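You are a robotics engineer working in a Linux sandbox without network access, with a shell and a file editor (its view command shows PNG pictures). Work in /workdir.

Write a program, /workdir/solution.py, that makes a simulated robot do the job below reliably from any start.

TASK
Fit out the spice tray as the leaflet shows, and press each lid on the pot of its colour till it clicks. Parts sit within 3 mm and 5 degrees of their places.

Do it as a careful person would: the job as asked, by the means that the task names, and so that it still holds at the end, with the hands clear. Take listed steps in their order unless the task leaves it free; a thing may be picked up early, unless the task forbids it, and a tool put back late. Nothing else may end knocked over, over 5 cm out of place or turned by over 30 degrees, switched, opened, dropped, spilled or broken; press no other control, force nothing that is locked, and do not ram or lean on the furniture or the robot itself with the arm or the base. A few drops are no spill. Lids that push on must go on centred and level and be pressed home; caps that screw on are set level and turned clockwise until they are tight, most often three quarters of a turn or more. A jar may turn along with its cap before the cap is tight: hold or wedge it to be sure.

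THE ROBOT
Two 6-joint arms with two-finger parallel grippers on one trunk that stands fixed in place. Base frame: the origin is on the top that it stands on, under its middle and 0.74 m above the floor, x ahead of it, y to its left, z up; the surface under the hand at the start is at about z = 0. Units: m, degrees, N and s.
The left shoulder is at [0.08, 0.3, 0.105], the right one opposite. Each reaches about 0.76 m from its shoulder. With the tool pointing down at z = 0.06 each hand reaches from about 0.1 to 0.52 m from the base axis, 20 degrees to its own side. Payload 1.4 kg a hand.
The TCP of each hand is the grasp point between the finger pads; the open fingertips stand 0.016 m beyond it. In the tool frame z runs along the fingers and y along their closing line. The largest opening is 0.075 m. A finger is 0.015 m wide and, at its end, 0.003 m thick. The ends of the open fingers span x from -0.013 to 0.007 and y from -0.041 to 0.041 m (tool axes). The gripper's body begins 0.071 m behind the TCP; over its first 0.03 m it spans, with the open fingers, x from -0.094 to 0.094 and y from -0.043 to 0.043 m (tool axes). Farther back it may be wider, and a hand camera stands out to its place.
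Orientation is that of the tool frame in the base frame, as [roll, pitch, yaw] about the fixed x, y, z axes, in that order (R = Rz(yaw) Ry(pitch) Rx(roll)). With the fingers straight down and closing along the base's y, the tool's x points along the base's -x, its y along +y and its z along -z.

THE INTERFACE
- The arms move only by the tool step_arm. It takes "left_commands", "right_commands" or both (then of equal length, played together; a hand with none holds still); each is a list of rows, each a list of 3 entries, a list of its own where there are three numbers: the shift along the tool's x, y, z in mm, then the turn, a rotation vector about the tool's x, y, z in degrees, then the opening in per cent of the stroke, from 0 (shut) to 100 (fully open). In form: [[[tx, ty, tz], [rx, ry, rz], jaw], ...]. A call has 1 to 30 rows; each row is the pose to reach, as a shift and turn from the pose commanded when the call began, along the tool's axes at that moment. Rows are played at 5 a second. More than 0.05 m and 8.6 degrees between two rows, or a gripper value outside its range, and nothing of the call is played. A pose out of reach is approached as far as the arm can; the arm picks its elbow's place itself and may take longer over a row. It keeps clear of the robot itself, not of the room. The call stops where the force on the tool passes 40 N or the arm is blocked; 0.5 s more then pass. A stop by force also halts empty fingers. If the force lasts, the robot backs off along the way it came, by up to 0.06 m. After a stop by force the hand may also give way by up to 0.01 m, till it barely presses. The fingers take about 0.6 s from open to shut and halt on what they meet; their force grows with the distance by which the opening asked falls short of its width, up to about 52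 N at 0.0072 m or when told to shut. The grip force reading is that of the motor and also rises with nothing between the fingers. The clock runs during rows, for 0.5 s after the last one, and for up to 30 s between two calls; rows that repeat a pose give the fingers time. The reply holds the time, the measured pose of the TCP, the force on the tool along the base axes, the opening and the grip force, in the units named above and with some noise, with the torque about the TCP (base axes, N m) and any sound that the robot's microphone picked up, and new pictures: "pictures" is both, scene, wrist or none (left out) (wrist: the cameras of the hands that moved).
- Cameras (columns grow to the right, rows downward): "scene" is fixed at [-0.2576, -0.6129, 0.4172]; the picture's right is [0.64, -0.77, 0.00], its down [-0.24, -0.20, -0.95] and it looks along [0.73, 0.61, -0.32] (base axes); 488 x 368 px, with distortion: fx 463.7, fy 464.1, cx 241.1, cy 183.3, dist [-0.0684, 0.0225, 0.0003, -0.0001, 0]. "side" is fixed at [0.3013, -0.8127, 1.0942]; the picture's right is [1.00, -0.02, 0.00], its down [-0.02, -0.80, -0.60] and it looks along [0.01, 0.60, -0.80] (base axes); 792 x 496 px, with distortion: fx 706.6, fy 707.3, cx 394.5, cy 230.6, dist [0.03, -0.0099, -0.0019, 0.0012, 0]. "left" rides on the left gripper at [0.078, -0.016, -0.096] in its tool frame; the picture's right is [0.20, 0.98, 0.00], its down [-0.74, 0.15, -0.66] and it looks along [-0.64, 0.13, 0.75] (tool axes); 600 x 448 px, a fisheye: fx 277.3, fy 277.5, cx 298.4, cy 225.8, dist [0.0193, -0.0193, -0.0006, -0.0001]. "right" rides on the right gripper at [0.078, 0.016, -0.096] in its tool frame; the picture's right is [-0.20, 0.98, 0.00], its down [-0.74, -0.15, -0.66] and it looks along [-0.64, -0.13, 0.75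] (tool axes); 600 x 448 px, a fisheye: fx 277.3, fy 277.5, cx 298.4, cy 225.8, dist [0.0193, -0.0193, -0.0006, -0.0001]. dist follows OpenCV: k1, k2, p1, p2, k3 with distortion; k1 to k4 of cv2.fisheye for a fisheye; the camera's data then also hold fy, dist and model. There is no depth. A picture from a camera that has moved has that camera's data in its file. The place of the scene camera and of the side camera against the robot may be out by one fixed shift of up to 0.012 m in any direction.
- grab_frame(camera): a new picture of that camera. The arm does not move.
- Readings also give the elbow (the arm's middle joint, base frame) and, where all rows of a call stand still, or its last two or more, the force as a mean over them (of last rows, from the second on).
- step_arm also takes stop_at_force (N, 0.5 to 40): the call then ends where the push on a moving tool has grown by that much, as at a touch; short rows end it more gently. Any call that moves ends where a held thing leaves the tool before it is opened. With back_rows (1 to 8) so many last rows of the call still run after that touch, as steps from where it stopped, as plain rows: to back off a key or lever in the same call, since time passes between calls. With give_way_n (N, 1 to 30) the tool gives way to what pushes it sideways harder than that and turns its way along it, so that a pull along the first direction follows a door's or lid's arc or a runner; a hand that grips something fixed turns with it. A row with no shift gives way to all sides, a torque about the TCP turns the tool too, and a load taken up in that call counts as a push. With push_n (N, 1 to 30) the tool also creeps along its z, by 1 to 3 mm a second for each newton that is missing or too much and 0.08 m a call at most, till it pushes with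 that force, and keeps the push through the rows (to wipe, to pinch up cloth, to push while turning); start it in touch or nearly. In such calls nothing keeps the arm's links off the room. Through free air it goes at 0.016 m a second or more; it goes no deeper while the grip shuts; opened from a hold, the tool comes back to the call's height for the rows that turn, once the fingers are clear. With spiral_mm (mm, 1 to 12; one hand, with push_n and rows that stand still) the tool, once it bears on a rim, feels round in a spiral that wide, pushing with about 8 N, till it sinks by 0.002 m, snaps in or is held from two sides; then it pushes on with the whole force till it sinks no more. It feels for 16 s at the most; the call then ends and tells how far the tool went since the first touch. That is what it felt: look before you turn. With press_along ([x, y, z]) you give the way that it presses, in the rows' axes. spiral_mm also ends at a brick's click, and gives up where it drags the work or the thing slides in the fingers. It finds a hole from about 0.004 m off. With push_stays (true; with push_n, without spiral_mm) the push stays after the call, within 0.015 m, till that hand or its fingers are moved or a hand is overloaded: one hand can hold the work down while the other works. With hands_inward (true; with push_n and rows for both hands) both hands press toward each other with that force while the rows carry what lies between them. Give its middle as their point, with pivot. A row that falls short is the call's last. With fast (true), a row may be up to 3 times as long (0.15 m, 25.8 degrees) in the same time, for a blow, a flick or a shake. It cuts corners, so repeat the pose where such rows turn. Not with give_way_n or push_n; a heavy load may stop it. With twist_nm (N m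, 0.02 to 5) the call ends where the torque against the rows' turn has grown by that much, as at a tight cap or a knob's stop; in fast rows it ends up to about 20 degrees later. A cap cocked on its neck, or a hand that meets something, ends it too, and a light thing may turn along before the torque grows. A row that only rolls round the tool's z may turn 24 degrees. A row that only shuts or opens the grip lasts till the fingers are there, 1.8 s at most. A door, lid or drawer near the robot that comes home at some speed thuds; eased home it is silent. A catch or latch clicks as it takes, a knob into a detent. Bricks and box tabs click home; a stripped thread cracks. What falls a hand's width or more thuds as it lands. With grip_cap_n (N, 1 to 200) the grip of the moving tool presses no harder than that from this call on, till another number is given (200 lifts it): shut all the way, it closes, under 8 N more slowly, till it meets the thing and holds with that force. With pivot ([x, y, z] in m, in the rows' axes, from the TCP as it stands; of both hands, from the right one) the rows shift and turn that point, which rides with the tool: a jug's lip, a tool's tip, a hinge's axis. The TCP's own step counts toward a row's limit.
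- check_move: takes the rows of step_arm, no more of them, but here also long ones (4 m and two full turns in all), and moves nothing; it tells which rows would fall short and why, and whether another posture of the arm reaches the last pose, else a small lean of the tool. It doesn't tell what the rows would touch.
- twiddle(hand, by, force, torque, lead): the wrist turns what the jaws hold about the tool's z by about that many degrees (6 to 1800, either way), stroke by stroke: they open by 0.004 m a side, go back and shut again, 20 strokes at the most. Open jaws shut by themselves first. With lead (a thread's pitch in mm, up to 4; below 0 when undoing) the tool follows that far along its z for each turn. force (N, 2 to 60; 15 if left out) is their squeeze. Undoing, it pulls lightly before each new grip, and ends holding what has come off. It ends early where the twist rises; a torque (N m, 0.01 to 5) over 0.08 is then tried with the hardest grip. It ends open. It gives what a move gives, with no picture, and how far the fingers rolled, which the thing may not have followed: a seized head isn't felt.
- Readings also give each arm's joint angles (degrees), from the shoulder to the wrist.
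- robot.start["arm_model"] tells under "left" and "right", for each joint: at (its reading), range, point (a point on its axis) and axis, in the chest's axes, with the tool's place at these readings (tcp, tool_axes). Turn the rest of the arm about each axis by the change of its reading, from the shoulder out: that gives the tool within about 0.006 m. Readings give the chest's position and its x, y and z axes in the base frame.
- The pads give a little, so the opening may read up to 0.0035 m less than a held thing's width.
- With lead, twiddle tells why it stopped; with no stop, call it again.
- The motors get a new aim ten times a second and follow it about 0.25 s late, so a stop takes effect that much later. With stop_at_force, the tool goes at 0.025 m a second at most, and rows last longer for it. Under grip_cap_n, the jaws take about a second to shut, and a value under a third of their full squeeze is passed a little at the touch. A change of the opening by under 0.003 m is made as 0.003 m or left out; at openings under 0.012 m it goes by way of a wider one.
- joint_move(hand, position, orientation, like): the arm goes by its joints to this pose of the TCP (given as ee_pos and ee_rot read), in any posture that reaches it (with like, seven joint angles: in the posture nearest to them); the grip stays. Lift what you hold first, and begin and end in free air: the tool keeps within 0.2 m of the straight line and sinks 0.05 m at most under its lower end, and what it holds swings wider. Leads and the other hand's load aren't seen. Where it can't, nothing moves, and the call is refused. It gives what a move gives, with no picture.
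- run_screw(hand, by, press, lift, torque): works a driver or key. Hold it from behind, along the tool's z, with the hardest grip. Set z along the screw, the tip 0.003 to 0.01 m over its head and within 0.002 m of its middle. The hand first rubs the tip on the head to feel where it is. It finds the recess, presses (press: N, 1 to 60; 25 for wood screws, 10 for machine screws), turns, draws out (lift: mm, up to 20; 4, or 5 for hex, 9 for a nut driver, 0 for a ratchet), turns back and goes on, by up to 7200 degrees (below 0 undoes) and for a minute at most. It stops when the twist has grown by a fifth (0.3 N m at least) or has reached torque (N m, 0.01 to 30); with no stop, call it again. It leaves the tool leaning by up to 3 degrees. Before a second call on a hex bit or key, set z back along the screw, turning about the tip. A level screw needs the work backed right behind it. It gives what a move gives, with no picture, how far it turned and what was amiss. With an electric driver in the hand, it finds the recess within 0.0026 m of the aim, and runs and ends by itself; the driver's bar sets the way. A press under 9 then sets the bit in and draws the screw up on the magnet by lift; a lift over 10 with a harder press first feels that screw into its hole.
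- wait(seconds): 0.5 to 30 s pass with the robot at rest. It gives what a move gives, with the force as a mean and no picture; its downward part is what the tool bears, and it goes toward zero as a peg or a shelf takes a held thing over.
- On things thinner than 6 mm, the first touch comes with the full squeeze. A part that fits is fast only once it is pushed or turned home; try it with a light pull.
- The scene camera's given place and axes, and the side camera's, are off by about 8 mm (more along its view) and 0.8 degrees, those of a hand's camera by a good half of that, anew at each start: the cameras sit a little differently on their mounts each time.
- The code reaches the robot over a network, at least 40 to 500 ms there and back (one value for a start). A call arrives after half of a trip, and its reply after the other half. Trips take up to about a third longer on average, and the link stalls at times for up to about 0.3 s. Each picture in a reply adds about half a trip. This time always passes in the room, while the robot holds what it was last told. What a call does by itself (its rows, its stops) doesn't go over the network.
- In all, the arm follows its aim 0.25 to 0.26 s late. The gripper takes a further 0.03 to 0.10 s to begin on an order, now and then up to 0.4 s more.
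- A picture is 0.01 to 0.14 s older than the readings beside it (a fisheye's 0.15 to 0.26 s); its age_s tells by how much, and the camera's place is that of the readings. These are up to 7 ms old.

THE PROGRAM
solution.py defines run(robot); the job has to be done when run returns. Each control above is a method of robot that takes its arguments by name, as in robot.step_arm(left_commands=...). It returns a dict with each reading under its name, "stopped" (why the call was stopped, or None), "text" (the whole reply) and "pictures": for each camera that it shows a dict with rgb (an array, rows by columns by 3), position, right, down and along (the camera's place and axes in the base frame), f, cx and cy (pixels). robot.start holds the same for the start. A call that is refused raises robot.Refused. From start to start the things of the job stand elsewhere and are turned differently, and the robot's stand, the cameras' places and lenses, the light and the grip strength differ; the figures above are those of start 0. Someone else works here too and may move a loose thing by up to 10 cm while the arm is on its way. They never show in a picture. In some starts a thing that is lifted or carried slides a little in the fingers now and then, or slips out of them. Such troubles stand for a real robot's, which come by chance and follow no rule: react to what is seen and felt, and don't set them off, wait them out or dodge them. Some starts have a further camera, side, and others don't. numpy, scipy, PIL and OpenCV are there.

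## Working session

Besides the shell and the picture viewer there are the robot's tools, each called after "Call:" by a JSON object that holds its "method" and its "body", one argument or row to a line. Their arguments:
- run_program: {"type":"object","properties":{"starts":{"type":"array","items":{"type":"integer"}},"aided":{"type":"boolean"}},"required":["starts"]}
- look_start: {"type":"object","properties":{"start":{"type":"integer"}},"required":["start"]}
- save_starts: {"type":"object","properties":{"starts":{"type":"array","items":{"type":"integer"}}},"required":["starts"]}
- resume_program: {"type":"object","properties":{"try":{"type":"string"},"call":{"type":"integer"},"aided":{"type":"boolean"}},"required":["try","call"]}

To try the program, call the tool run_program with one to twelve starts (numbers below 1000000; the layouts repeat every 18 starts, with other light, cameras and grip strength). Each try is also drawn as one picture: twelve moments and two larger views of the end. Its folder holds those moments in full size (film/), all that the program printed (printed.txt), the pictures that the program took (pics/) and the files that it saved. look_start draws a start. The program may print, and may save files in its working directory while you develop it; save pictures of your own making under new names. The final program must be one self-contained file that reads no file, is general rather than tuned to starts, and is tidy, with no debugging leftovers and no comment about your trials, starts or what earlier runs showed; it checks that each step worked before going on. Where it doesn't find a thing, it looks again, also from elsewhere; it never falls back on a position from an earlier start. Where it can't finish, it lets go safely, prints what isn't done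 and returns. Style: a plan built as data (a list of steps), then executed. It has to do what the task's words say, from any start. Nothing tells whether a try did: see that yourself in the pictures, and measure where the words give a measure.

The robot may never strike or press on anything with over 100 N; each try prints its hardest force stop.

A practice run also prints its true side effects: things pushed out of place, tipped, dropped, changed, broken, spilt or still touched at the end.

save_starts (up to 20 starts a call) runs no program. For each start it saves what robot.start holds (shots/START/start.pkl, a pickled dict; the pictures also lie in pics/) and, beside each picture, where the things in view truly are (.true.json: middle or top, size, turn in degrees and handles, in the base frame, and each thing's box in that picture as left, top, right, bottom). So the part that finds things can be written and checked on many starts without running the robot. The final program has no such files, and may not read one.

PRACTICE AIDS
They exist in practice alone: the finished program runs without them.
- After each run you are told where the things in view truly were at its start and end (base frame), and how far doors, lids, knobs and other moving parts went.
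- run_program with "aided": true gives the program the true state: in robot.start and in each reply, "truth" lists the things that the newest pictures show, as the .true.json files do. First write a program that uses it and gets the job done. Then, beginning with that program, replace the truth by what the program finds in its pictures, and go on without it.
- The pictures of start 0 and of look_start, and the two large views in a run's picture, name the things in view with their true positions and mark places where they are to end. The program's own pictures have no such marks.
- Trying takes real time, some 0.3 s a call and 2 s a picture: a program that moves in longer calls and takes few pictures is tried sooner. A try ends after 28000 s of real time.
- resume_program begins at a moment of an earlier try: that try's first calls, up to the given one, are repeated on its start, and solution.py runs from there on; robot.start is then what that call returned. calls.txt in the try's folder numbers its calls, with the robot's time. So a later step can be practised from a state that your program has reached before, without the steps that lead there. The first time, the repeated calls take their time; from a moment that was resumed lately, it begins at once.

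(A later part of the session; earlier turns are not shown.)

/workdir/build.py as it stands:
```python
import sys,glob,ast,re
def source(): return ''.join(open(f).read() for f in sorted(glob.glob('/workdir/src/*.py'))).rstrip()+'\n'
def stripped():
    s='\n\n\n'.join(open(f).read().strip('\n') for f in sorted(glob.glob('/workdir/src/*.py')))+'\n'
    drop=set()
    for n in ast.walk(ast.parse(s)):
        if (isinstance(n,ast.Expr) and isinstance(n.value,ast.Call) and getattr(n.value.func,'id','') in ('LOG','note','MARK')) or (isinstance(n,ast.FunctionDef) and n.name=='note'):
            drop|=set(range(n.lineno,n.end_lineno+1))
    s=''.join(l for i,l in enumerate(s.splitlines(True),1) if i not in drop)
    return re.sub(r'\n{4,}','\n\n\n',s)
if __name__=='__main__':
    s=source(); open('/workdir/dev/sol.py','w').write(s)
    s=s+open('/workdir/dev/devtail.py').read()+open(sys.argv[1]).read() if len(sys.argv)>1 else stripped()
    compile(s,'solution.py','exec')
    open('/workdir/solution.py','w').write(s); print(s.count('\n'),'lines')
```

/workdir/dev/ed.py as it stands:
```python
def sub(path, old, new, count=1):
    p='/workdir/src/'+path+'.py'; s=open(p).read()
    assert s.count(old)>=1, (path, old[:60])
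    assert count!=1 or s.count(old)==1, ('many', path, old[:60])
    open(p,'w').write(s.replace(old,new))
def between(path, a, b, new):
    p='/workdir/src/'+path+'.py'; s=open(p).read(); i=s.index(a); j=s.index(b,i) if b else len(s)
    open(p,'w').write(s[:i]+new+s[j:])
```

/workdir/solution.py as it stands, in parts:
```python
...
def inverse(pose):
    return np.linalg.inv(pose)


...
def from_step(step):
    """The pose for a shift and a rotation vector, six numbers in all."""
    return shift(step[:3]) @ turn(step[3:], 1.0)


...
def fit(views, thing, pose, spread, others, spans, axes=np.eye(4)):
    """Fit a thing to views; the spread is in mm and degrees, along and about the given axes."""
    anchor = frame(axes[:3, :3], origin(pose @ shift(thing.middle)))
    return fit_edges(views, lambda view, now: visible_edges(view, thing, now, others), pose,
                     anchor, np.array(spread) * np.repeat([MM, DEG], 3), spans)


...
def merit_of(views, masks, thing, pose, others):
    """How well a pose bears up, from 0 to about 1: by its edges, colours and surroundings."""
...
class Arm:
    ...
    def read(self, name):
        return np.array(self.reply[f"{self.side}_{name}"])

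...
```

```bash
cd /workdir && cat src/d_search.py src/f_calibration.py
```

```text
# ---------------------------------------------------------------- searching for things

# The ways in which each kind of thing may rest: its tilt in degrees, and the height under it.
RESTS = {
    "tray": [(0, 0)],
    "long divider": [(0, BOARD_TOP), (0, BOARD_TOP), (90, 0), (90, BOARD_TOP)],
    "pot": [(0, 0), (0, BOARD_TOP), (30, 0), (30, 0), (90, 0), (90, 0), (90, BOARD_TOP), (180, 0)],
    "lid": [(0, 0), (0, BOARD_TOP), (25, 0), (45, 0), (60, 0), (60, 0), (135, 0), (135, BOARD_TOP)]}
RESTS["short divider"] = RESTS["long divider"]
# A dropped thing may also lean on something, or rest at these heights in or on the tray.
LEANING = [(55, 0), (55, BOARD_TOP)]
TRAY_LEVELS = (TRAY_FLOOR, 24 * MM, TRAY_TOP, 47 * MM)
SURE = 0.55             # the merit of a pose that needs no second look
PLAUSIBLE = 0.3
GAUDY = ("wood", "hollow", "green", "yellow", "red", "orange", "blue")
MAP_STEP = 4 * MM
MAP_POINTS = np.stack(np.meshgrid(np.arange(0.08, 0.66, MAP_STEP), np.arange(-0.58, 0.58, MAP_STEP),
                                  [0.0], indexing="ij"), -1)[:, :, 0]


def unexplained(view, others):
    """1 where a view shows neither its arm nor one of the other things, else 0."""
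    mask, chain, camera = view.masks[False].copy(), view.arm.chain, inverse(view.pose)
    upper_arm = carry(camera @ chain.link(view.joints, 2), np.linspace(*chain.points[1:3], 12))
    bodies = [centre + 45 * MM * unit(np.cross(centre, Tube.circle(1, 0.4))) for centre in upper_arm]
    bodies += [carry(camera @ other.pose, other.corners) for other in others
               if other.kind not in ("board", "box")]
    for points in bodies:
        view.cover(mask, points[unit(points)[:, 2] > 0.3])
    return mask


def chart(views, masks, material, height, unseen=0.0):
    """A map of the table: how far the views show a material at a height over each spot."""
    total = seen = 0
    for view, mask in zip(views, masks):
        points = carry(inverse(view.pose), MAP_POINTS + height * Z)
        weight = sample(mask, view.project(points)) / norm(points) ** 2
        total += weight * sample(view.likeness[material], view.project(points))
        seen += weight
    return (total + 3 * unseen) / (seen + 3)


def likely_spots(views, masks, thing):
    """The spots of the table where the views show patches of a thing's colours and size."""
    spots, size, height = [], thing.radius / MAP_STEP, (45 if thing.dropped else 30) * MM
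    for material, count in [(thing.colour, 5)] + [("wood", 3)] * (thing.kind == "pot"):
        share = chart(views, masks, material, height)
        contrast = cv2.GaussianBlur(share, (0, 0), size / 3) - cv2.GaussianBlur(share, (0, 0), size)
        for _ in range(count):
            for spot in spots + [view.arm.chain.base + 40 * MM * X for view in views]:
                contrast[norm((MAP_POINTS - spot)[..., :2]) < (45 if spot[2] else 55) * MM] = 0
            if contrast.max() > 0.01:
                spots.append(MAP_POINTS[np.unravel_index(contrast.argmax(), share.shape)] + height * Z)
    return spots


def coverage(views, masks, thing, poses, spot):
    """For each material and pose: how much of it is in view, and how much of that looks right."""
    seen, right = np.zeros((2, len(MATERIALS), len(poses)))
    for view, mask in zip(views, masks):
        local = (inverse(view.pose) @ poses).astype(np.float32)
        for material, points, normals in thing.skin:
            points = carry(local, points.astype(np.float32))
            facing = -dot(normals.astype(np.float32) @ np.swapaxes(local[:, :3, :3], 1, 2), points)
            pixels = view.project(points)
            area = (np.maximum(facing, 0) / norm(points) ** 3 * sample(mask, pixels)
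                    * norm(spot - origin(view.pose)))
            seen[MATERIALS.index(material)] += area.sum(1)
            right[MATERIALS.index(material)] += dot(area, sample(view.likeness[material], pixels))
    return seen, right


def best_rests(views, masks, thing, spot):
    """The poses near a spot that agree best with the views, by a narrowing random search."""
    def poses_of(states):
        x, y, yaw, tilt, level = states.T
        poses = shift(np.c_[x, y, 0 * x]) @ turn(Z, yaw) @ turn(X, tilt) @ shift(-thing.middle)
        return thing.rested(poses, level)

    random = np.random.default_rng(0)
    rests = np.array(RESTS[thing.kind])
    if thing.dropped:
        rests = np.r_[rests, LEANING, np.stack(grid(np.unique(rests[:, 0]), TRAY_LEVELS), -1)]
    rests = rests * [DEG, 1]
    count, reach = 100, 0.3 * thing.radius
    spread = np.array([reach, reach, 0.5, 12 * DEG, 2 * MM]) * np.ones((len(rests), 1, 5))
    spread[abs(np.sin(2 * rests[:, 0])) < 0.01, :, 3] = 0
    states = np.concatenate([random.normal(spot[:2], reach, (len(rests), count, 2)),
                             random.uniform(-np.pi, np.pi, (len(rests), count, 1)),
                             rests[:, None].repeat(count, 1)], -1)
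    for narrowing in (0.6, 0.4, 0.25, 0.15, 0.1, 0.06, 0.04, 0):
        seen, right = coverage(views, masks, thing, poses_of(states.reshape(-1, 5)), spot)
        scores = (right - 0.4 * seen).sum(0).reshape(states.shape[:2])
        scores /= 0.6 * seen.sum(0).max() + 1e-9
        leading = np.argsort(-scores.max(1))[:max(3, round(narrowing * 12))]
        leading = leading[scores.max(1)[leading] >= scores.max() - narrowing / 2 - 0.08]
        best = np.argsort(-scores[leading], 1)[:, :5, None]
        states, spread = np.take_along_axis(states[leading], best, 1), spread[leading]
        states = np.concatenate([states, random.normal(states.repeat(14, 1), narrowing * spread)], 1)
    poses = poses_of(states[:, 0])[scores[leading].max(1) > 0.05]
    if not thing.round:     # only its notches tell which way round a divider lies
        poses = np.r_[poses, poses[tilt_of(poses) > 45 * DEG] @ turn(Y, np.pi, thing.middle)]
    return poses


def likelihood(thing, pose, others):
    """1 if a thing rests on the table or a board where it was last seen; less for a stranger pose."""
    corners = carry(pose, thing.corners)
    level = corners * [1, 1, 0] + BOARD_TOP / 2 * Z
    outside = np.min([FAR + 0 * level[:, 0]] + [other.distance(carry(inverse(other.pose), level))
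                                                for other in others if other.kind == "board"], 0)
    sunk = np.min(corners[:, 2] - BOARD_TOP * (outside < -6 * MM)) < -10 * MM
    borne = thing.dropped and any(norm(other.centre - origin(pose)) < other.radius + thing.radius
                                  for other in others if other.kind == "tray")
    afloat = np.min(corners[:, 2] - BOARD_TOP * (outside < 6 * MM)) > 10 * MM and not borne
    upset = tilt_of(pose) > 120 * DEG and not thing.dropped
    astray = corners[:, 0].min() < 0.1      # among the robot's feet
    moved = 0 if thing.pose is None else norm(origin(pose - thing.pose))
    return (0.65 if sunk or afloat or astray else 1) * (0.75 if upset else 1) / (1 + moved / 0.6)


def merit_of(views, masks, thing, pose, others):
    """How well a pose bears up, from 0 to about 1: by its edges, colours and surroundings."""
    centre = origin(pose @ shift(thing.middle))
    seen, right = (sums[:, 0] for sums in coverage(views, masks, thing, pose[None], centre))
    paint, least = MATERIALS.index(thing.colour), 0.1 * thing.radius ** 2
    colours = right.sum() / (seen.sum() + 5 * least) * right[paint] / (seen[paint] + 5 * least)
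    supports, weights, spills = [], [], []
    for view, mask in zip(views, masks):
        middle = origin(inverse(view.pose) @ shift(centre))
        ring = unit(np.cross(middle, Tube.circle(1, 0.2))) * thing.radius
        weights.append(sample(mask, view.project(middle + 0.6 * ring)).mean() / norm(middle) + 1e-9)
        around = view.project(middle + 1.3 * ring)
        spills.append(np.mean(sample(view.likeness[thing.colour], around) * sample(mask, around)))
        supports.append(fit([view], thing, pose, (2, 2, 2, 1, 1, 1), others, (3, 2))[1])
    edges = np.average(np.array(supports) * (1 - np.array(spills)) ** 2, 0, weights)
    return np.sqrt(colours) * edges * likelihood(thing, pose, others)


def polish(pose, merit, views, masks, thing, others):
    """Try other tilts of a round thing whose pose is in doubt; return the best pose and its merit."""
    random = np.random.default_rng(0)
    for attempt in range(24 * thing.round):
        if not 0.15 < merit < SURE:
            break
        centre = shift(origin(pose @ shift(thing.middle)))
        step = random.normal(0, [2.5 * MM, 2.5 * MM, MM, 14 * DEG, 14 * DEG, 0])
        trial, _ = fit([views[attempt % len(views)]], thing,
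                       centre @ from_step(step) @ inverse(centre) @ pose,
                       (3, 3, 1, 10, 10, 3), others, (3, 3, 3, 2))
        rival = trial, merit_of(views, masks, thing, trial, others)
        pose, merit = max((pose, merit), rival, key=score_of)
    return pose, merit


def search(views, thing, others, spots=None):
    """Find a thing in views, anywhere or near given spots: its likeliest pose and its merit."""
    masks = [unexplained(view, [other for other in others if not (thing.dropped and other.placed)])
             for view in views]
    best = None, 0.0, [], []
    for spot in spots or likely_spots(views, masks, thing):
        ring = spot + thing.radius / 2 * Tube.circle(1, 1)
        worth = np.array([sample(mask, view.project(carry(inverse(view.pose), ring))).mean()
                          / norm(spot - origin(view.pose)) for view, mask in zip(views, masks)])
        chosen = [i for i in np.argsort(-worth) if worth[i] > max(1, 0.4 * worth.max())
                  and views[i].arm is views[worth.argmax()].arm][:3]
        close, clear = [views[i] for i in chosen], [masks[i] for i in chosen]
        for pose in best_rests(close, clear, thing, spot) if chosen else ():
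            tilting = 6 if abs(np.sin(2 * tilt_of(pose))) > 0.1 or thing.dropped else 1
            pose, _ = fit(close, thing, pose, (3, 3, 2, tilting, tilting, 3), others, (4, 3, 3))
            merit = merit_of(close, clear, thing, pose, others)
            best = max(best, (pose, merit, close, clear), key=score_of)
        if best[1] > SURE:
            break
    return polish(*best, thing, others)


def find_fixture(views, fixture, poses, inner, outer):
    """Find a fixture by its border: the views show it at the inner points (mm), and not at the outer.

    Returns it in a list, which is empty if none of the poses is borne out.
    """
    contrast = 0
    for view in views:
        pixels = view.project(carry(inverse(view.pose) @ poses, np.r_[inner, outer] * MM))
        seen = np.minimum(*np.split(sample(view.masks[False], pixels), 2, 1))
        contrast += dot(seen, np.subtract(*np.split(sample(view.likeness[fixture.colour], pixels), 2, 1)))
    fixture.pose = poses[contrast.argmax()]
    LOG(fixture.name, origin(fixture.pose) / MM, contrast.max() / len(inner))
    return [fixture] if contrast.max() > 0.8 * len(inner) else []


def find_leaflet(views):
    x, y, yaw = grid(np.arange(0.42, 0.68, 0.005), np.arange(-0.25, 0.25, 0.01), [-4, 0, 4])
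    poses = shift(np.c_[x, y, 0 * x]) @ turn(Z, (90 + yaw) * DEG) @ turn(X, 30 * DEG)
    borders = [along(np.array([(-side, 0, 90), (-side, 0, foot), (side, 0, foot), (side, 0, 90)]), 12)
               for side, foot in ((201, 7), (219, -7))]
    found = find_fixture(views, make_leaflet(), poses, *borders)
    for leaflet in found:
        leaflet.pose, _ = fit(views, leaflet, leaflet.pose, (8, 8, 1, 0.5, 1, 3), (), (10, 6, 4, 3))
    return found


def find_box(views):
    x, y = grid(np.arange(0.25, 0.52, 0.004), np.arange(-0.64, -0.38, 0.004))
    borders = [along(np.array([(inward, -100, 0), (inward, -inward, 0), (200, -inward, 0)]), 12)
               for inward in (4, -4)]
    return find_fixture(views, make_box(), shift(np.c_[x, y, 0 * x]), *borders)


def find_board(views, depth, others):
    """The board of the given depth (mm) on the side of the arm that took the views."""
    board = make_board(depth)
    gaudy = [np.max([view.likeness[m] for m in GAUDY], 0) / np.float32(255) for view in views]
    masks = [unexplained(view, others) * (1 - share) for view, share in zip(views, gaudy)]
    evidence = chart(views, masks, "board", BOARD_TOP, 0.6) - 0.6
    span = np.arange(-50, 51) * MAP_STEP
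    patch = np.stack(grid(span, span, [BOARD_TOP / 2]), -1)
    options = []
    for yaw in np.arange(-21, 22, 3) * DEG:
        gaps = board.distance(carry(turn(Z, -yaw), patch)).reshape(len(span), -1)
        kernel = 2.0 * (gaps < 0) - (gaps < 16 * MM)
        score = cv2.filter2D(evidence, -1, kernel, borderType=cv2.BORDER_REPLICATE)
        score[MAP_POINTS[..., 1] * views[0].arm.outward < 0] = -np.inf
        spot = MAP_POINTS[np.unravel_index(score.argmax(), score.shape)]
        options.append((shift(spot) @ turn(Z, yaw), score.max()))
    pose, _ = max(options, key=score_of)
    board.pose, _ = fit(views, board, pose, (4, 4, 1, 0.3, 0.3, 2), others, (8, 5, 4))
    return board


# ---------------------------------------------------------------- calibration

def calibrate_camera(arm, picture):
    """Find where the camera truly sits on the hand, from the open fingers in its picture."""
    view = View(arm, picture)
    outlines = FINGER_OUTLINES if arm.outward > 0 else FINGER_OUTLINES[::-1]
    points, tangents = [], []
    for sign, corners in zip((1, -1), at_fingers(outlines, view.width)):
        for a, b, count in zip(corners, corners[1:], (6, 18, 12, 2, 5, 22)):
            points += list(np.linspace(a, b, count + 2)[1:-1])
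            tangents += [sign * unit(b - a)] * count
    points, tangents = np.array(points), np.array(tangents)

    grey = np.median(view.image[GREY_PATCH])
    bright = view.image.mean(2)
    dull = np.exp(-(np.ptp(view.image, axis=2) / (3 + 0.1 * bright)) ** 2)
    dark = (dull * np.clip(3 - bright / grey, 0, 1)).astype(np.float32)
    _, across = pixel_normals(view, inverse(arm.mount), points, tangents)
    shifts = np.stack(grid(*[np.arange(-17.5, 17.6, 1.25) * MM] * 3), -1)
    pixels = view.project(carry(inverse(arm.mount) @ shift(shifts), points))
    scores = (sample(dark, pixels - 2.5 * across) - sample(dark, pixels + 2.5 * across)).mean(1)
    tool, support = fit_edges([view], lambda *_: (points, tangents, None),
                              view.tool @ shift(shifts[scores.argmax()]), view.pose,
                              [5 * MM] * 3 + [0.4 * DEG] * 3, (3, 3, 2, 2, 1.5, 1.5))
    if support > 0.4:
        arm.mount = inverse(tool) @ view.pose
    return support > 0.4


def calibrate_joints(arms, sightings):
    """Find the joints' offsets from sightings of the level tray; return its pose and the misfit.

    A sighting is a view and the tray's pose in the frame of its camera.
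    """
    def tray_pose(values):
        return shift([*values[:2], 0]) @ turn(Z, values[2])

    def misfit(values):
        for arm, offsets in zip(arms, values[3:].reshape(-1, 6)):
            arm.offsets = offsets
        errors = np.array([to_step(inverse(tray_pose(values)) @ view.pose @ seen)
                           for view, seen in sightings]) / np.repeat([0.8 * MM, 0.3 * DEG], 3)
        return np.r_[errors.ravel() / (1 + errors.ravel() ** 2 / 9) ** 0.25, values[3:] / (1.5 * DEG)]

    first = sightings[0][0].pose @ sightings[0][1]
    guess = np.r_[origin(first)[:2], heading(first[:3, 0]), np.zeros(6 * len(arms))]
    values = least_squares(misfit, guess).x
    LOG("calibration", np.sqrt(np.mean(misfit(values) ** 2)), abs(misfit(values)).max(), values[3:] / DEG)
    return tray_pose(values), np.mean(misfit(values) ** 2)
```

```bash
cd /workdir && python - <<'E'
import sys; sys.path.insert(0,'dev')
from ed import *
sub('f_calibration','''        arm.mount = inverse(tool) @ view.pose
    return support > 0.4
''','''        arm.mount = inverse(tool) @ view.pose
''')
sub('d_search','''        trial, _ = fit([views[attempt % len(views)]], thing,
                       centre @ from_step(step) @ inverse(centre) @ pose,
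                       (3, 3, 1, 10, 10, 3), others, (3, 3, 3, 2))
        rival = trial, merit_of(views, masks, thing, trial, others)
''','''        option, _ = fit([views[attempt % len(views)]], thing,
                        centre @ from_step(step) @ inverse(centre) @ pose,
                        (3, 3, 1, 10, 10, 3), others, (3, 3, 3, 2))
        rival = option, merit_of(views, masks, thing, option, others)
''')
E
python build.py && python dev/lint.py 108; python -m py_compile solution.py; diff <(head -2275 runs/047_start138/solution.py | sed '/^# ======== development/,$d') solution.py | grep -v "^< *\(LOG\|note\|MARK\)(" | grep -v "^[0-9,]*d[0-9]*$" | head -70; python - <<'E'
import re
s=open('/workdir/solution.py').read()
print(len(re.findall(r'\n\n\n\n',s)), max(map(len,s.splitlines())), repr(s[-80:]))
print('\n'.join(l.strip() for l in s.splitlines() if '#' in l and not l.startswith('# ---')))
E
sed -n '/^def run/,$p' solution.py; md5sum solution.py; cp solution.py final_v1.py
```

```text
2273 lines
unused top: set()
unused methods/attrs: set() set()
unused in edges {'eye'}
2273 lines
833,836c833,836
<         trial, _ = fit([views[attempt % len(views)]], thing,
<                        centre @ from_step(step) @ inverse(centre) @ pose,
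<                        (3, 3, 1, 10, 10, 3), others, (3, 3, 3, 2))
<         rival = trial, merit_of(views, masks, thing, trial, others)
---
>         option, _ = fit([views[attempt % len(views)]], thing,
>                         centre @ from_step(step) @ inverse(centre) @ pose,
>                         (3, 3, 1, 10, 10, 3), others, (3, 3, 3, 2))
>         rival = option, merit_of(views, masks, thing, option, others)
< 
<     return support > 0.4
1472a1469,1470
> 
> 
< def note(*details):
<     pass
< 
< 
2048c2021
<     for _ in range(18):
---
>     for _ in range(24):
2275a2248,2273
>     dividers = [step for divider in dividers for step in (divider, replace(divider, skill=tamp))]
>     return dividers + pots + lids + [replace(lid, skill=trim) for lid in lids]
> 
> 
> def persist(bench, action, *arguments):
>     """Do an action; after a setback, recover and do it again.  Tell whether it got done."""
>     for attempt in range(TRIES):
>         try:
>             if attempt:
>                 recover(bench, afresh=attempt % 3 == 0)
>             action(bench, *arguments)
>             return True
>         except (Setback, bench.robot.Refused) as setback:
>             print(f"setback: {setback}")
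>     return False
> 
> 
> def run(robot):
>     plan = make_plan()
>     bench = Bench(robot, list(dict.fromkeys(step.part for step in plan)))
>     if persist(bench, Bench.survey):
>         while plan and persist(bench, plan[0].skill, plan[0]):
>             plan.pop(0)
>     undone = ", ".join(f"{step.skill.__name__} the {step.part.name}" for step in plan)
>     print(f"not done: {undone}" if plan else "all steps are done")
>     persist(bench, withdraw)
0 108 'done: {undone}" if plan else "all steps are done")\n    persist(bench, withdraw)\n'
# A pose is a 4 x 4 matrix.  All helpers also take stacks of them.
# The model's figures are rounded: square them up, so that the closed form is exact.
# Solids are given in mm.  Each tells where rays hit it, where its edges and faces lie
# and how far points are from it.
self.placed = kind == "tray"    # whether it is the tray or has its place in it
self.dropped = False            # whether it has fallen, and so may lie in or on the tray
self.base = None        # the pot on which a lid is fast
self.tried = []         # the tool's poses in attempts to take it, and the cost of a repeat
PLUG_DEPTH = 5 * MM     # how far a closed lid reaches into its pot
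IMAGE_RADIUS = 282      # pixels: the part of a fisheye's picture that is of use
# How each material looks.  Glow grows with saturation and brightness; tint is saturation
# without the noise of dark pixels; shade is brightness, without highlights, against that around.
# How far to seek edges in the rounds of a fit, in pixels: from a rough guess, and from a good one.
sharp = thing.colour != "wood"      # a divider's edges are rounded: only its outline is clear
# The ways in which each kind of thing may rest: its tilt in degrees, and the height under it.
# A dropped thing may also lean on something, or rest at these heights in or on the tray.
SURE = 0.55             # the merit of a pose that needs no second look
if not thing.round:     # only its notches tell which way round a divider lies
astray = corners[:, 0].min() < 0.1      # among the robot's feet
# The outline of each finger of the left hand as its camera sees it, in mm: from the outer
# root over the tip to the inner root, with y counted outward from the pad.
TOUCH = 3.0             # N: the least force that is not mere friction in the joints
STRETCHED = 55 * DEG    # an elbow that is bent less than this is slow to come to rest
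STIFFNESS = np.array([75, 75, 75, 10, 10, 10])      # of the joints, in N m a radian
self.load, self.grip, self.span = None, None, 0.0     # a held part, its pose and its width
if self.load and "snap" in self.reply["text"]:      # a lid has clicked home
PINCH = np.array([-1, 0, 10]) * MM      # the point between the pads that is put on a thing
BARRED = 200                            # the cost of a grasp that is out of the question
SLANT = 22 * MM                         # how much lower a divider's far end goes in than its near end
# The ways to hold each kind of thing: the width between the pads and the point that they pinch
# (mm), the hand's roll about the thing's x and its largest tilt about y (degrees), and a cost.
# The first ones suit the work in the tray; a lying divider is taken by its edges.
# The tilts (degrees) at which each kind of thing may be let go, and their costs.
width: float            # of the thing between the pads
hold: np.ndarray        # the tool's pose in the thing's frame
pose: np.ndarray        # the thing's pose, turned so that the hold lies as planned
opening: float          # of the fingers on their way to the thing
cloths = 0              # they lie a hand's width beyond the boards
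# Stances of an arm (bearing, radius, height, lean, roll): out of the way, and to look round.
# Ways to look at a spot from three sides (lean, roll, share of a distance).
WATCHING = (0.24, 0.28, 0.33, 0.38, 0.43)       # distances from which one hand may watch the other
TRAY_SEEN = 0.47        # the share of the tray's edges that a view has to bear out
# Ways in which a held part may have slid (along the tool's x and z, in mm) and turned (degrees).
self.witness = None     # an arm that watches the other at work
if not part.round and tilt_of(guess) < 15 * DEG:    # seen edge-on, a divider shows no lean
DIRECT_COST = 12        # the cost above which a part is first stood up on a free spot
FLUSH = 2.2 * MM        # how far an end of a divider may stand proud
sink = 0            # how much lower to aim (mm), as friction in the joints holds the hand up
if far[2] > -2 or far[0] > 2.5:         # the far end is not down inside the tray
elif far[0] < -5.5:                     # it has not reached the wall
elif far[0] < -2:                       # it bears on the wall beside the groove
elif near[2] > 7:                       # it is in, and the near end is still high
elif near[2] > -2.5:                    # the near end hovers over the rim or bears on it
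PLAY = 5.8 * MM         # how far from the middle of its cell a pot can stand
# Where to try a lid, from its seeming seat.  The camera judges worst along its line of sight, x.
ASIDE = shift(15 * MM * X)      # where a held lid leaves the camera a view of its pot
place: np.ndarray       # the part's pose in the tray's frame
base: Thing = None      # the pot that a lid goes on
def run(robot):
    plan = make_plan()
    bench = Bench(robot, list(dict.fromkeys(step.part for step in plan)))
    if persist(bench, Bench.survey):
        while plan and persist(bench, plan[0].skill, plan[0]):
            plan.pop(0)
    undone = ", ".join(f"{step.skill.__name__} the {step.part.name}" for step in plan)
    print(f"not done: {undone}" if plan else "all steps are done")
    persist(bench, withdraw)
1e28af39fa899b011f8ab5aa05dec093  solution.py
```

Call:
{"method": "run_program", "body": {
  "starts": [155,157,179,183,5009,70008,123451,900008]
}}

```text
start 155: the program ran to its end; ended at 847 s after 471 calls; force stops 0; side effects: none; picture: runs/048_start155/film.png
truly, at the start (base frame, m): spice tray middle [0.354, -0.043, 0.018], turned -87.0 degrees; long divider middle [0.446, 0.205, 0.032], turned -90.0 degrees; short divider middle [0.403, 0.205, 0.032], turned -90.0 degrees; short divider middle [0.489, 0.205, 0.032], turned -90.0 degrees; red spice pot middle [0.468, -0.142, 0.021], turned 18.0 degrees; yellow spice pot middle [0.227, -0.197, 0.021], turned -88.0 degrees; green spice pot middle [0.3, -0.258, 0.039], turned 79.0 degrees; blue spice pot middle [0.491, -0.217, 0.021], turned 153.0 degrees; orange spice pot middle [0.466, -0.331, 0.039], turned -94.0 degrees; black spice pot middle [0.295, -0.339, 0.039], turned -51.0 degrees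; red pot lid middle [0.356, 0.095, 0.03], turned 18.0 degrees; yellow pot lid middle [0.29, 0.136, 0.03], turned -176.0 degrees; green pot lid middle [0.338, 0.205, 0.03], turned -90.0 degrees; blue pot lid middle [0.349, 0.337, 0.021], turned 30.0 degrees; orange pot lid middle [0.262, 0.281, 0.03], turned -90.0 degrees; black pot lid middle [0.257, 0.213, 0.03], turned 127.0 degrees
truly, at the end (base frame, m): spice tray middle [0.353, -0.043, 0.018], turned -87.0 degrees; long divider middle [0.353, -0.043, 0.022], turned -87.0 degrees; short divider middle [0.355, -0.071, 0.022], turned 3.0 degrees; short divider middle [0.352, -0.015, 0.022], turned 3.0 degrees; red spice pot middle [0.378, 0.015, 0.029], turned 51.0 degrees; yellow spice pot middle [0.381, -0.042, 0.029], turned -55.0 degrees; green spice pot middle [0.384, -0.097, 0.029], turned 99.0 degrees; blue spice pot middle [0.322, 0.01, 0.029], turned -163.0 degrees; orange spice pot middle [0.326, -0.044, 0.029], turned -44.0 degrees; black spice pot middle [0.328, -0.099, 0.029], turned -14.0 degrees; red pot lid middle [0.378, 0.015, 0.056], turned 99.0 degrees; yellow pot lid middle [0.381, -0.042, 0.056], turned 179.0 degrees; green pot lid middle [0.384, -0.097, 0.056], turned -132.0 degrees; blue pot lid middle [0.322, 0.01, 0.056], turned -25.0 degrees; orange pot lid middle [0.326, -0.044, 0.056], turned -152.0 degrees; black pot lid middle [0.328, -0.099, 0.056], turned -145.0 degrees
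setback: the green lid is not where it was
all steps are done

start 157: the program ran to its end; ended at 1247 s after 553 calls; force stops 0; side effects: none; picture: runs/048_start157/film.png
truly, at the start (base frame, m): spice tray middle [0.313, -0.003, 0.018], turned -87.0 degrees; long divider middle [0.396, 0.255, 0.032], turned -90.0 degrees; short divider middle [0.353, 0.255, 0.032], turned -90.0 degrees; short divider middle [0.439, 0.255, 0.032], turned -90.0 degrees; red spice pot middle [0.202, -0.274, 0.029], turned 100.0 degrees; yellow spice pot middle [0.371, -0.409, 0.022], turned 180.0 degrees; green spice pot middle [0.165, -0.2, 0.022], turned -85.0 degrees; blue spice pot middle [0.482, -0.331, 0.022], turned -94.0 degrees; orange spice pot middle [0.283, -0.203, 0.039], turned 31.0 degrees; black spice pot middle [0.4, -0.245, 0.039], turned -72.0 degrees; red pot lid middle [0.339, 0.148, 0.03], turned 5.0 degrees; yellow pot lid middle [0.291, 0.261, 0.03], turned 119.0 degrees; green pot lid middle [0.441, 0.123, 0.021], turned 134.0 degrees; blue pot lid middle [0.316, 0.359, 0.03], turned 141.0 degrees; orange pot lid middle [0.386, 0.386, 0.022], turned -171.0 degrees; black pot lid middle [0.182, 0.238, 0.03], turned -83.0 degrees
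truly, at the end (base frame, m): spice tray middle [0.313, -0.003, 0.018], turned -87.0 degrees; long divider middle [0.313, -0.002, 0.022], turned -87.0 degrees; short divider middle [0.315, -0.03, 0.022], turned 3.0 degrees; short divider middle [0.312, 0.025, 0.022], turned 3.0 degrees; red spice pot middle [0.337, 0.055, 0.029], turned -67.0 degrees; yellow spice pot middle [0.342, 0.0, 0.029], turned 107.0 degrees; green spice pot middle [0.344, -0.057, 0.029], turned 75.0 degrees; blue spice pot middle [0.282, 0.051, 0.029], turned 36.0 degrees; orange spice pot middle [0.285, -0.004, 0.029], turned 44.0 degrees; black spice pot middle [0.287, -0.061, 0.029], turned -57.0 degrees; red pot lid middle [0.337, 0.055, 0.056], turned 49.0 degrees; yellow pot lid middle [0.342, 0.0, 0.056], turned 87.0 degrees; green pot lid middle [0.344, -0.057, 0.056], turned 91.0 degrees; blue pot lid middle [0.282, 0.051, 0.056], turned 84.0 degrees; orange pot lid middle [0.285, -0.004, 0.056], turned 50.0 degrees; black pot lid middle [0.287, -0.061, 0.056], turned -148.0 degrees
setback: the green pot is not where it was
setback: the hand does not get to the yellow pot
all steps are done

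start 179: the program ran to its end; ended at 972 s after 510 calls; force stops 0; side effects: none; picture: runs/048_start179/film.png
truly, at the start (base frame, m): spice tray middle [0.348, 0.06, 0.018], turned -90.0 degrees; long divider middle [0.446, 0.305, 0.032], turned -90.0 degrees; short divider middle [0.403, 0.305, 0.032], turned -90.0 degrees; short divider middle [0.489, 0.305, 0.032], turned -90.0 degrees; red spice pot middle [0.413, -0.176, 0.039], turned -171.0 degrees; yellow spice pot middle [0.55, -0.165, 0.022], turned -84.0 degrees; green spice pot middle [0.356, -0.077, 0.039], turned 104.0 degrees; blue spice pot middle [0.382, -0.253, 0.039], turned -113.0 degrees; orange spice pot middle [0.484, -0.003, 0.022], turned 3.0 degrees; black spice pot middle [0.27, -0.18, 0.028], turned -179.0 degrees; red pot lid middle [0.319, 0.189, 0.03], turned -173.0 degrees; yellow pot lid middle [0.216, 0.187, 0.021], turned 139.0 degrees; green pot lid middle [0.338, 0.305, 0.03], turned -90.0 degrees; blue pot lid middle [0.328, 0.436, 0.022], turned 74.0 degrees; orange pot lid middle [0.249, 0.403, 0.03], turned -12.0 degrees; black pot lid middle [0.241, 0.278, 0.03], turned -66.0 degrees
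truly, at the end (base frame, m): spice tray middle [0.349, 0.059, 0.018], turned -90.0 degrees; long divider middle [0.349, 0.059, 0.022], turned 90.0 degrees; short divider middle [0.349, 0.031, 0.022], turned -180.0 degrees; short divider middle [0.349, 0.087, 0.022], turned -180.0 degrees; red spice pot middle [0.375, 0.116, 0.029], turned -124.0 degrees; yellow spice pot middle [0.376, 0.059, 0.029], turned -43.0 degrees; green spice pot middle [0.377, 0.003, 0.029], turned 106.0 degrees; blue spice pot middle [0.32, 0.115, 0.029], turned -82.0 degrees; orange spice pot middle [0.321, 0.059, 0.029], turned -136.0 degrees; black spice pot middle [0.321, 0.004, 0.029], turned 156.0 degrees; red pot lid middle [0.375, 0.116, 0.056], turned -176.0 degrees; yellow pot lid middle [0.376, 0.059, 0.056], turned -16.0 degrees; green pot lid middle [0.377, 0.003, 0.056], turned -139.0 degrees; blue pot lid middle [0.32, 0.115, 0.056], turned -24.0 degrees; orange pot lid middle [0.321, 0.059, 0.056], turned -81.0 degrees; black pot lid middle [0.321, 0.004, 0.056], turned -119.0 degrees
all steps are done

start 183: the program ran to its end; ended at 805 s after 480 calls; force stops 0; side effects: none; picture: runs/048_start183/film.png
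truly, at the start (base frame, m): spice tray middle [0.405, 0.084, 0.018], turned 7.0 degrees; long divider middle [0.446, 0.305, 0.032], turned -90.0 degrees; short divider middle [0.403, 0.305, 0.032], turned -90.0 degrees; short divider middle [0.489, 0.305, 0.032], turned -90.0 degrees; red spice pot middle [0.231, -0.154, 0.021], turned 117.0 degrees; yellow spice pot middle [0.493, -0.074, 0.028], turned -7.0 degrees; green spice pot middle [0.307, -0.16, 0.039], turned 81.0 degrees; blue spice pot middle [0.34, -0.272, 0.039], turned 177.0 degrees; orange spice pot middle [0.302, -0.038, 0.028], turned 104.0 degrees; black spice pot middle [0.23, -0.229, 0.021], turned -12.0 degrees; red pot lid middle [0.362, 0.229, 0.03], turned -94.0 degrees; yellow pot lid middle [0.251, 0.235, 0.03], turned 47.0 degrees; green pot lid middle [0.325, 0.303, 0.03], turned -76.0 degrees; blue pot lid middle [0.324, 0.394, 0.03], turned 6.0 degrees; orange pot lid middle [0.262, 0.381, 0.03], turned -90.0 degrees; black pot lid middle [0.262, 0.305, 0.03], turned -90.0 degrees
truly, at the end (base frame, m): spice tray middle [0.405, 0.083, 0.018], turned 6.0 degrees; long divider middle [0.405, 0.084, 0.022], turned -174.0 degrees; short divider middle [0.433, 0.086, 0.022], turned 96.0 degrees; short divider middle [0.377, 0.08, 0.022], turned 96.0 degrees; red spice pot middle [0.347, 0.106, 0.029], turned 122.0 degrees; yellow spice pot middle [0.401, 0.112, 0.029], turned 26.0 degrees; green spice pot middle [0.456, 0.117, 0.029], turned 115.0 degrees; blue spice pot middle [0.352, 0.051, 0.029], turned -140.0 degrees; orange spice pot middle [0.408, 0.057, 0.029], turned 37.0 degrees; black spice pot middle [0.463, 0.062, 0.029], turned 18.0 degrees; red pot lid middle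 [0.347, 0.106, 0.056], turned -43.0 degrees; yellow pot lid middle [0.401, 0.112, 0.056], turned 48.0 degrees; green pot lid middle [0.456, 0.117, 0.056], turned -98.0 degrees; blue pot lid middle [0.352, 0.051, 0.056], turned -40.0 degrees; orange pot lid middle [0.408, 0.057, 0.056], turned -141.0 degrees; black pot lid middle [0.463, 0.062, 0.056], turned -138.0 degrees
all steps are done

start 5009: the program ran to its end; ended at 934 s after 520 calls; force stops 0; side effects: none; picture: runs/048_start5009/film.png
truly, at the start (base frame, m): spice tray middle [0.315, 0.066, 0.018], turned -98.0 degrees; long divider middle [0.446, 0.305, 0.032], turned -90.0 degrees; short divider middle [0.403, 0.305, 0.032], turned -90.0 degrees; short divider middle [0.489, 0.305, 0.032], turned -90.0 degrees; red spice pot middle [0.336, -0.185, 0.039], turned 151.0 degrees; yellow spice pot middle [0.459, -0.137, 0.021], turned 74.0 degrees; green spice pot middle [0.3, -0.108, 0.039], turned 75.0 degrees; blue spice pot middle [0.319, -0.354, 0.022], turned 176.0 degrees; orange spice pot middle [0.424, -0.216, 0.039], turned 15.0 degrees; black spice pot middle [0.205, -0.144, 0.028], turned 91.0 degrees; red pot lid middle [0.467, 0.169, 0.019], turned 150.0 degrees; yellow pot lid middle [0.272, 0.216, 0.03], turned 88.0 degrees; green pot lid middle [0.338, 0.305, 0.03], turned -90.0 degrees; blue pot lid middle [0.362, 0.411, 0.03], turned 89.0 degrees; orange pot lid middle [0.272, 0.42, 0.03], turned 11.0 degrees; black pot lid middle [0.262, 0.305, 0.03], turned -90.0 degrees
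truly, at the end (base frame, m): spice tray middle [0.316, 0.066, 0.018], turned -98.0 degrees; long divider middle [0.316, 0.066, 0.022], turned -98.0 degrees; short divider middle [0.312, 0.038, 0.022], turned 172.0 degrees; short divider middle [0.32, 0.094, 0.022], turned 172.0 degrees; red spice pot middle [0.351, 0.118, 0.029], turned 180.0 degrees; yellow spice pot middle [0.343, 0.063, 0.029], turned 102.0 degrees; green spice pot middle [0.335, 0.007, 0.029], turned 75.0 degrees; blue spice pot middle [0.297, 0.125, 0.029], turned 111.0 degrees; orange spice pot middle [0.288, 0.07, 0.029], turned 37.0 degrees; black spice pot middle [0.279, 0.014, 0.029], turned 103.0 degrees; red pot lid middle [0.351, 0.118, 0.056], turned -163.0 degrees; yellow pot lid middle [0.343, 0.063, 0.056], turned 75.0 degrees; green pot lid middle [0.335, 0.007, 0.056], turned 127.0 degrees; blue pot lid middle [0.297, 0.125, 0.056], turned 28.0 degrees; orange pot lid middle [0.288, 0.07, 0.056], turned -64.0 degrees; black pot lid middle [0.279, 0.014, 0.056], turned -135.0 degrees
all steps are done

start 70008: the program ran to its end; ended at 1298 s after 749 calls; force stops 0; side effects: none; picture: runs/048_start70008/film.png
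truly, at the start (base frame, m): spice tray middle [0.295, -0.042, 0.018], turned 170.0 degrees; long divider middle [0.446, 0.205, 0.032], turned -90.0 degrees; short divider middle [0.403, 0.205, 0.032], turned -90.0 degrees; short divider middle [0.489, 0.205, 0.032], turned -90.0 degrees; red spice pot middle [0.443, -0.209, 0.039], turned 35.0 degrees; yellow spice pot middle [0.492, -0.287, 0.028], turned 104.0 degrees; green spice pot middle [0.228, -0.244, 0.021], turned 110.0 degrees; blue spice pot middle [0.403, -0.457, 0.022], turned 2.0 degrees; orange spice pot middle [0.327, -0.183, 0.039], turned 110.0 degrees; black spice pot middle [0.369, -0.28, 0.039], turned -171.0 degrees; red pot lid middle [0.334, 0.182, 0.03], turned -69.0 degrees; yellow pot lid middle [0.266, 0.088, 0.03], turned -90.0 degrees; green pot lid middle [0.471, 0.07, 0.02], turned 115.0 degrees; blue pot lid middle [0.357, 0.323, 0.03], turned 8.0 degrees; orange pot lid middle [0.261, 0.336, 0.022], turned -3.0 degrees; black pot lid middle [0.236, 0.226, 0.03], turned -72.0 degrees
truly, at the end (base frame, m): spice tray middle [0.294, -0.043, 0.018], turned 170.0 degrees; long divider middle [0.295, -0.043, 0.022], turned -10.0 degrees; short divider middle [0.322, -0.047, 0.022], turned -100.0 degrees; short divider middle [0.267, -0.038, 0.022], turned -100.0 degrees; red spice pot middle [0.245, -0.005, 0.029], turned -32.0 degrees; yellow spice pot middle [0.299, -0.013, 0.029], turned 124.0 degrees; green spice pot middle [0.354, -0.025, 0.029], turned -164.0 degrees; blue spice pot middle [0.233, -0.061, 0.029], turned -6.0 degrees; orange spice pot middle [0.29, -0.071, 0.029], turned 164.0 degrees; black spice pot middle [0.344, -0.08, 0.029], turned -87.0 degrees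; red pot lid middle [0.245, -0.005, 0.056], turned -3.0 degrees; yellow pot lid middle [0.299, -0.013, 0.056], turned 147.0 degrees; green pot lid middle [0.354, -0.025, 0.056], turned 156.0 degrees; blue pot lid middle [0.233, -0.061, 0.056], turned -46.0 degrees; orange pot lid middle [0.29, -0.071, 0.056], turned -84.0 degrees; black pot lid middle [0.344, -0.08, 0.056], turned -124.0 degrees
setback: the right arm was stopped: stopped in row 4 (right hand): the held thing left the tool; the commanded pose is now the measured one
all steps are done

start 123451: the program ran to its end; ended at 1018 s after 505 calls; force stops 0; side effects: none; picture: runs/048_start123451/film.png
truly, at the start (base frame, m): spice tray middle [0.33, 0.062, 0.018], turned -101.0 degrees; long divider middle [0.446, 0.305, 0.032], turned -90.0 degrees; short divider middle [0.403, 0.305, 0.032], turned -90.0 degrees; short divider middle [0.489, 0.305, 0.032], turned -90.0 degrees; red spice pot middle [0.241, -0.12, 0.028], turned -146.0 degrees; yellow spice pot middle [0.419, -0.286, 0.039], turned 11.0 degrees; green spice pot middle [0.455, -0.041, 0.028], turned -27.0 degrees; blue spice pot middle [0.286, -0.298, 0.039], turned 167.0 degrees; orange spice pot middle [0.301, -0.204, 0.039], turned 94.0 degrees; black spice pot middle [0.421, -0.128, 0.039], turned -48.0 degrees; red pot lid middle [0.469, 0.17, 0.019], turned 39.0 degrees; yellow pot lid middle [0.25, 0.208, 0.03], turned 79.0 degrees; green pot lid middle [0.322, 0.32, 0.03], turned 87.0 degrees; blue pot lid middle [0.31, 0.436, 0.021], turned -155.0 degrees; orange pot lid middle [0.216, 0.389, 0.021], turned -106.0 degrees; black pot lid middle [0.253, 0.277, 0.03], turned -25.0 degrees
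truly, at the end (base frame, m): spice tray middle [0.331, 0.062, 0.018], turned -100.0 degrees; long divider middle [0.331, 0.062, 0.022], turned 80.0 degrees; short divider middle [0.326, 0.035, 0.022], turned 170.0 degrees; short divider middle [0.336, 0.089, 0.022], turned 170.0 degrees; red spice pot middle [0.367, 0.112, 0.029], turned -116.0 degrees; yellow spice pot middle [0.359, 0.057, 0.029], turned 51.0 degrees; green spice pot middle [0.348, 0.003, 0.029], turned -76.0 degrees; blue spice pot middle [0.314, 0.121, 0.029], turned -150.0 degrees; orange spice pot middle [0.303, 0.066, 0.029], turned 102.0 degrees; black spice pot middle [0.294, 0.012, 0.029], turned -50.0 degrees; red pot lid middle [0.367, 0.112, 0.056], turned 48.0 degrees; yellow pot lid middle [0.359, 0.057, 0.056], turned 62.0 degrees; green pot lid middle [0.348, 0.003, 0.056], turned 45.0 degrees; blue pot lid middle [0.314, 0.121, 0.056], turned 105.0 degrees; orange pot lid middle [0.303, 0.066, 0.056], turned 43.0 degrees; black pot lid middle [0.294, 0.012, 0.056], turned -68.0 degrees
all steps are done

start 900008: the program ran to its end; ended at 961 s after 537 calls; force stops 0; side effects: none; picture: runs/048_start900008/film.png
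truly, at the start (base frame, m): spice tray middle [0.357, -0.016, 0.018], turned -6.0 degrees; long divider middle [0.446, 0.205, 0.032], turned -90.0 degrees; short divider middle [0.403, 0.205, 0.032], turned -90.0 degrees; short divider middle [0.489, 0.205, 0.032], turned -90.0 degrees; red spice pot middle [0.369, -0.306, 0.039], turned -98.0 degrees; yellow spice pot middle [0.342, -0.383, 0.039], turned 5.0 degrees; green spice pot middle [0.223, -0.159, 0.022], turned 81.0 degrees; blue spice pot middle [0.256, -0.362, 0.039], turned 142.0 degrees; orange spice pot middle [0.476, -0.193, 0.039], turned 45.0 degrees; black spice pot middle [0.445, -0.319, 0.039], turned -59.0 degrees; red pot lid middle [0.316, 0.102, 0.03], turned -107.0 degrees; yellow pot lid middle [0.217, 0.124, 0.021], turned 84.0 degrees; green pot lid middle [0.296, 0.221, 0.03], turned -80.0 degrees; blue pot lid middle [0.338, 0.281, 0.03], turned -90.0 degrees; orange pot lid middle [0.262, 0.281, 0.03], turned -90.0 degrees; black pot lid middle [0.216, 0.19, 0.021], turned -105.0 degrees
truly, at the end (base frame, m): spice tray middle [0.357, -0.017, 0.018], turned -6.0 degrees; long divider middle [0.357, -0.017, 0.022], turned -6.0 degrees; short divider middle [0.385, -0.02, 0.022], turned -96.0 degrees; short divider middle [0.329, -0.014, 0.022], turned -96.0 degrees; red spice pot middle [0.305, 0.018, 0.029], turned -77.0 degrees; yellow spice pot middle [0.36, 0.012, 0.029], turned 159.0 degrees; green spice pot middle [0.415, 0.004, 0.029], turned 108.0 degrees; blue spice pot middle [0.299, -0.038, 0.029], turned -84.0 degrees; orange spice pot middle [0.354, -0.044, 0.029], turned -13.0 degrees; black spice pot middle [0.41, -0.05, 0.029], turned 55.0 degrees; red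 pot lid middle [0.305, 0.018, 0.056], turned -110.0 degrees; yellow pot lid middle [0.36, 0.012, 0.056], turned 154.0 degrees; green pot lid middle [0.415, 0.004, 0.056], turned -170.0 degrees; blue pot lid middle [0.299, -0.038, 0.056], turned -165.0 degrees; orange pot lid middle [0.354, -0.044, 0.056], turned -127.0 degrees; black pot lid middle [0.41, -0.05, 0.056], turned -45.0 degrees
setback: the green lid is not held as it has to be
all steps are done
```

```bash
cd /workdir && python dev/chk.py "155: 353 -43 -87 378 15 381 -42 384 -97 322 10 326 -44 328 -99" "157: 313 -3 -87 337 55 342 0 344 -57 282 51 285 -4 287 -61" "179: 349 59 -90 375 116 376 59 377 3 320 115 321 59 321 4" "183: 405 83 6 347 106 401 112 456 117 352 51 408 57 463 62" "5009: 316 66 -98 351 118 343 63 335 7 297 125 288 70 279 14" "70008: 294 -43 170 245 -5 299 -13 354 -25 233 -61 290 -71 344 -80" "123451: 331 62 -100 367 112 359 57 348 3 314 121 303 66 294 12" "900008: 357 -17 -6 305 18 360 12 415 4 299 -38 354 -44 410 -50"; cat dev/chk.py; ls runs/048_start70008; cat runs/048_start70008/printed.txt; ls runs/048_start70008/pics | grep png | tr '\n' ' ' | sed 's/.png//g; s/_left/l/g; s/_right/r/g'
```

```text
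155 sign 1 errors [0.6 0.5 0.5 1.5 1.1 1.4] max 1.5
157 sign 1 errors [1.2 1.9 0.5 0.5 0.5 1.1] max 1.9
179 sign 1 errors [2.2 1.  0.  1.  0.  1. ] max 2.2
183 sign 1 errors [1.2 1.6 1.8 1.7 1.8 1.2] max 1.8
5009 sign 1 errors [0.7 1.2 1.  1.  0.3 1.5] max 1.5
70008 sign -1 errors [1.5 2.4 0.2 1.  1.  0.4] max 2.4
123451 sign 1 errors [1.3 0.4 1.3 1.3 1.  0.4] max 1.3
900008 sign 1 errors [1.5 1.2 1.2 1.2 0.8 0.7] max 1.5
# usage: python dev/chk.py "48: 273 -36 -1  217 -6 272 -8 329 -8 216 -63 272 -64 328 -65" ...   (tray x y yaw; red yellow green blue orange black)
import sys, numpy as np
P=np.array([(-56,28),(0,28),(56,28),(-56,-28),(0,-28),(56,-28)])
for a in sys.argv[1:]:
    s,r=a.split(':'); v=np.array(r.split(),float); c,yaw,p=v[:2],np.radians(v[2]),v[3:].reshape(-1,2)
    R=np.array([[np.cos(yaw),-np.sin(yaw)],[np.sin(yaw),np.cos(yaw)]]); l=(p-c)@R
    sg=min((1,-1),key=lambda k:np.abs(l-k*P).sum()); e=np.linalg.norm(l-sg*P,axis=1)
    print(s,'sign',sg,'errors',e.round(1),'max %.1f'%e.max())
calls.txt
film
film.png
pics
printed.txt
solution.py
setback: the right arm was stopped: stopped in row 4 (right hand): the held thing left the tool; the commanded pose is now the measured one
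all steps are done
000l 000r 000_scene 000_side 002r 004r 005r 006r 008r 009r 011r 014l 015l 017l 018l 019l 021l 022l 026r 031l 032l 036l 037l 040l 042r 044l 045r 047l 049r 050l 051r 052l 054r 055l 056r 057l 058r 062l 063r 067l 068r 071l 072l 073l 077l 078l 082l 084l 087l 089r 091l 092r 093l 094r 095l 097r 098l 099r 100l 101r 102l 103r 107l 108r 111l 112r 114l 116l 117l 120l 121l 126l 127l 129l 130r 133l 134r 135l 136r 137l 138r 139l 140r 141l 143r 146l 147r 150l 151r 156r 157r 160r 161r 166r 174r 178r 180r 183r 184r 187r 190r 199r 202r 203r 207r 208r 213r 220r 221r 222r 223r 226r 227r 231r 233l 237r 238r 239r 240r 243r 245r 248r 249r 253r 259r 263r 264r 267r 268r 273r 280r 283r 284r 288r 289r 297l 298l 299l 302l 303l 307l 308l 310l 317l 318l 319l 321l 326r 327r 336r 337r 338r 340r 343r 348r 350r 352r 354r 357r 367r 371r 374r 378l 379l 382l 384l 385l 386l 388l 390l 395l 397l 399l 404l 409l 412l 415l 416l 421l 422l 423l 425l 429l 431l 434l 439l 444l 447l 448l 450l 451l 454l 455l 460l 462l 464l 466l 476l 480l 483l 489l 491l 499l 502l 509l 510l 515l 517l 522l 523l 525l 528l 533l 534l 542l 545l 547l 553l 554l 558l 560l 563l 566l 569l 570l 573l 574l 575l 576l 581l 587l 594l 596l 599l 605l 611l 620l 623l 626l 627l 631l 632l 633l 634l 636l 638l 641l 648l 654l 657l 661r 662r 666r 671r 674r 675r 680r 686r 694r 697r 700r 701r 707r 713r 720r 723r 724r 730r 741r 750r 754r 760r 763r 766r 769r 770r 777r 781r 784r 785r 790r 797r 800r 803r 
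```

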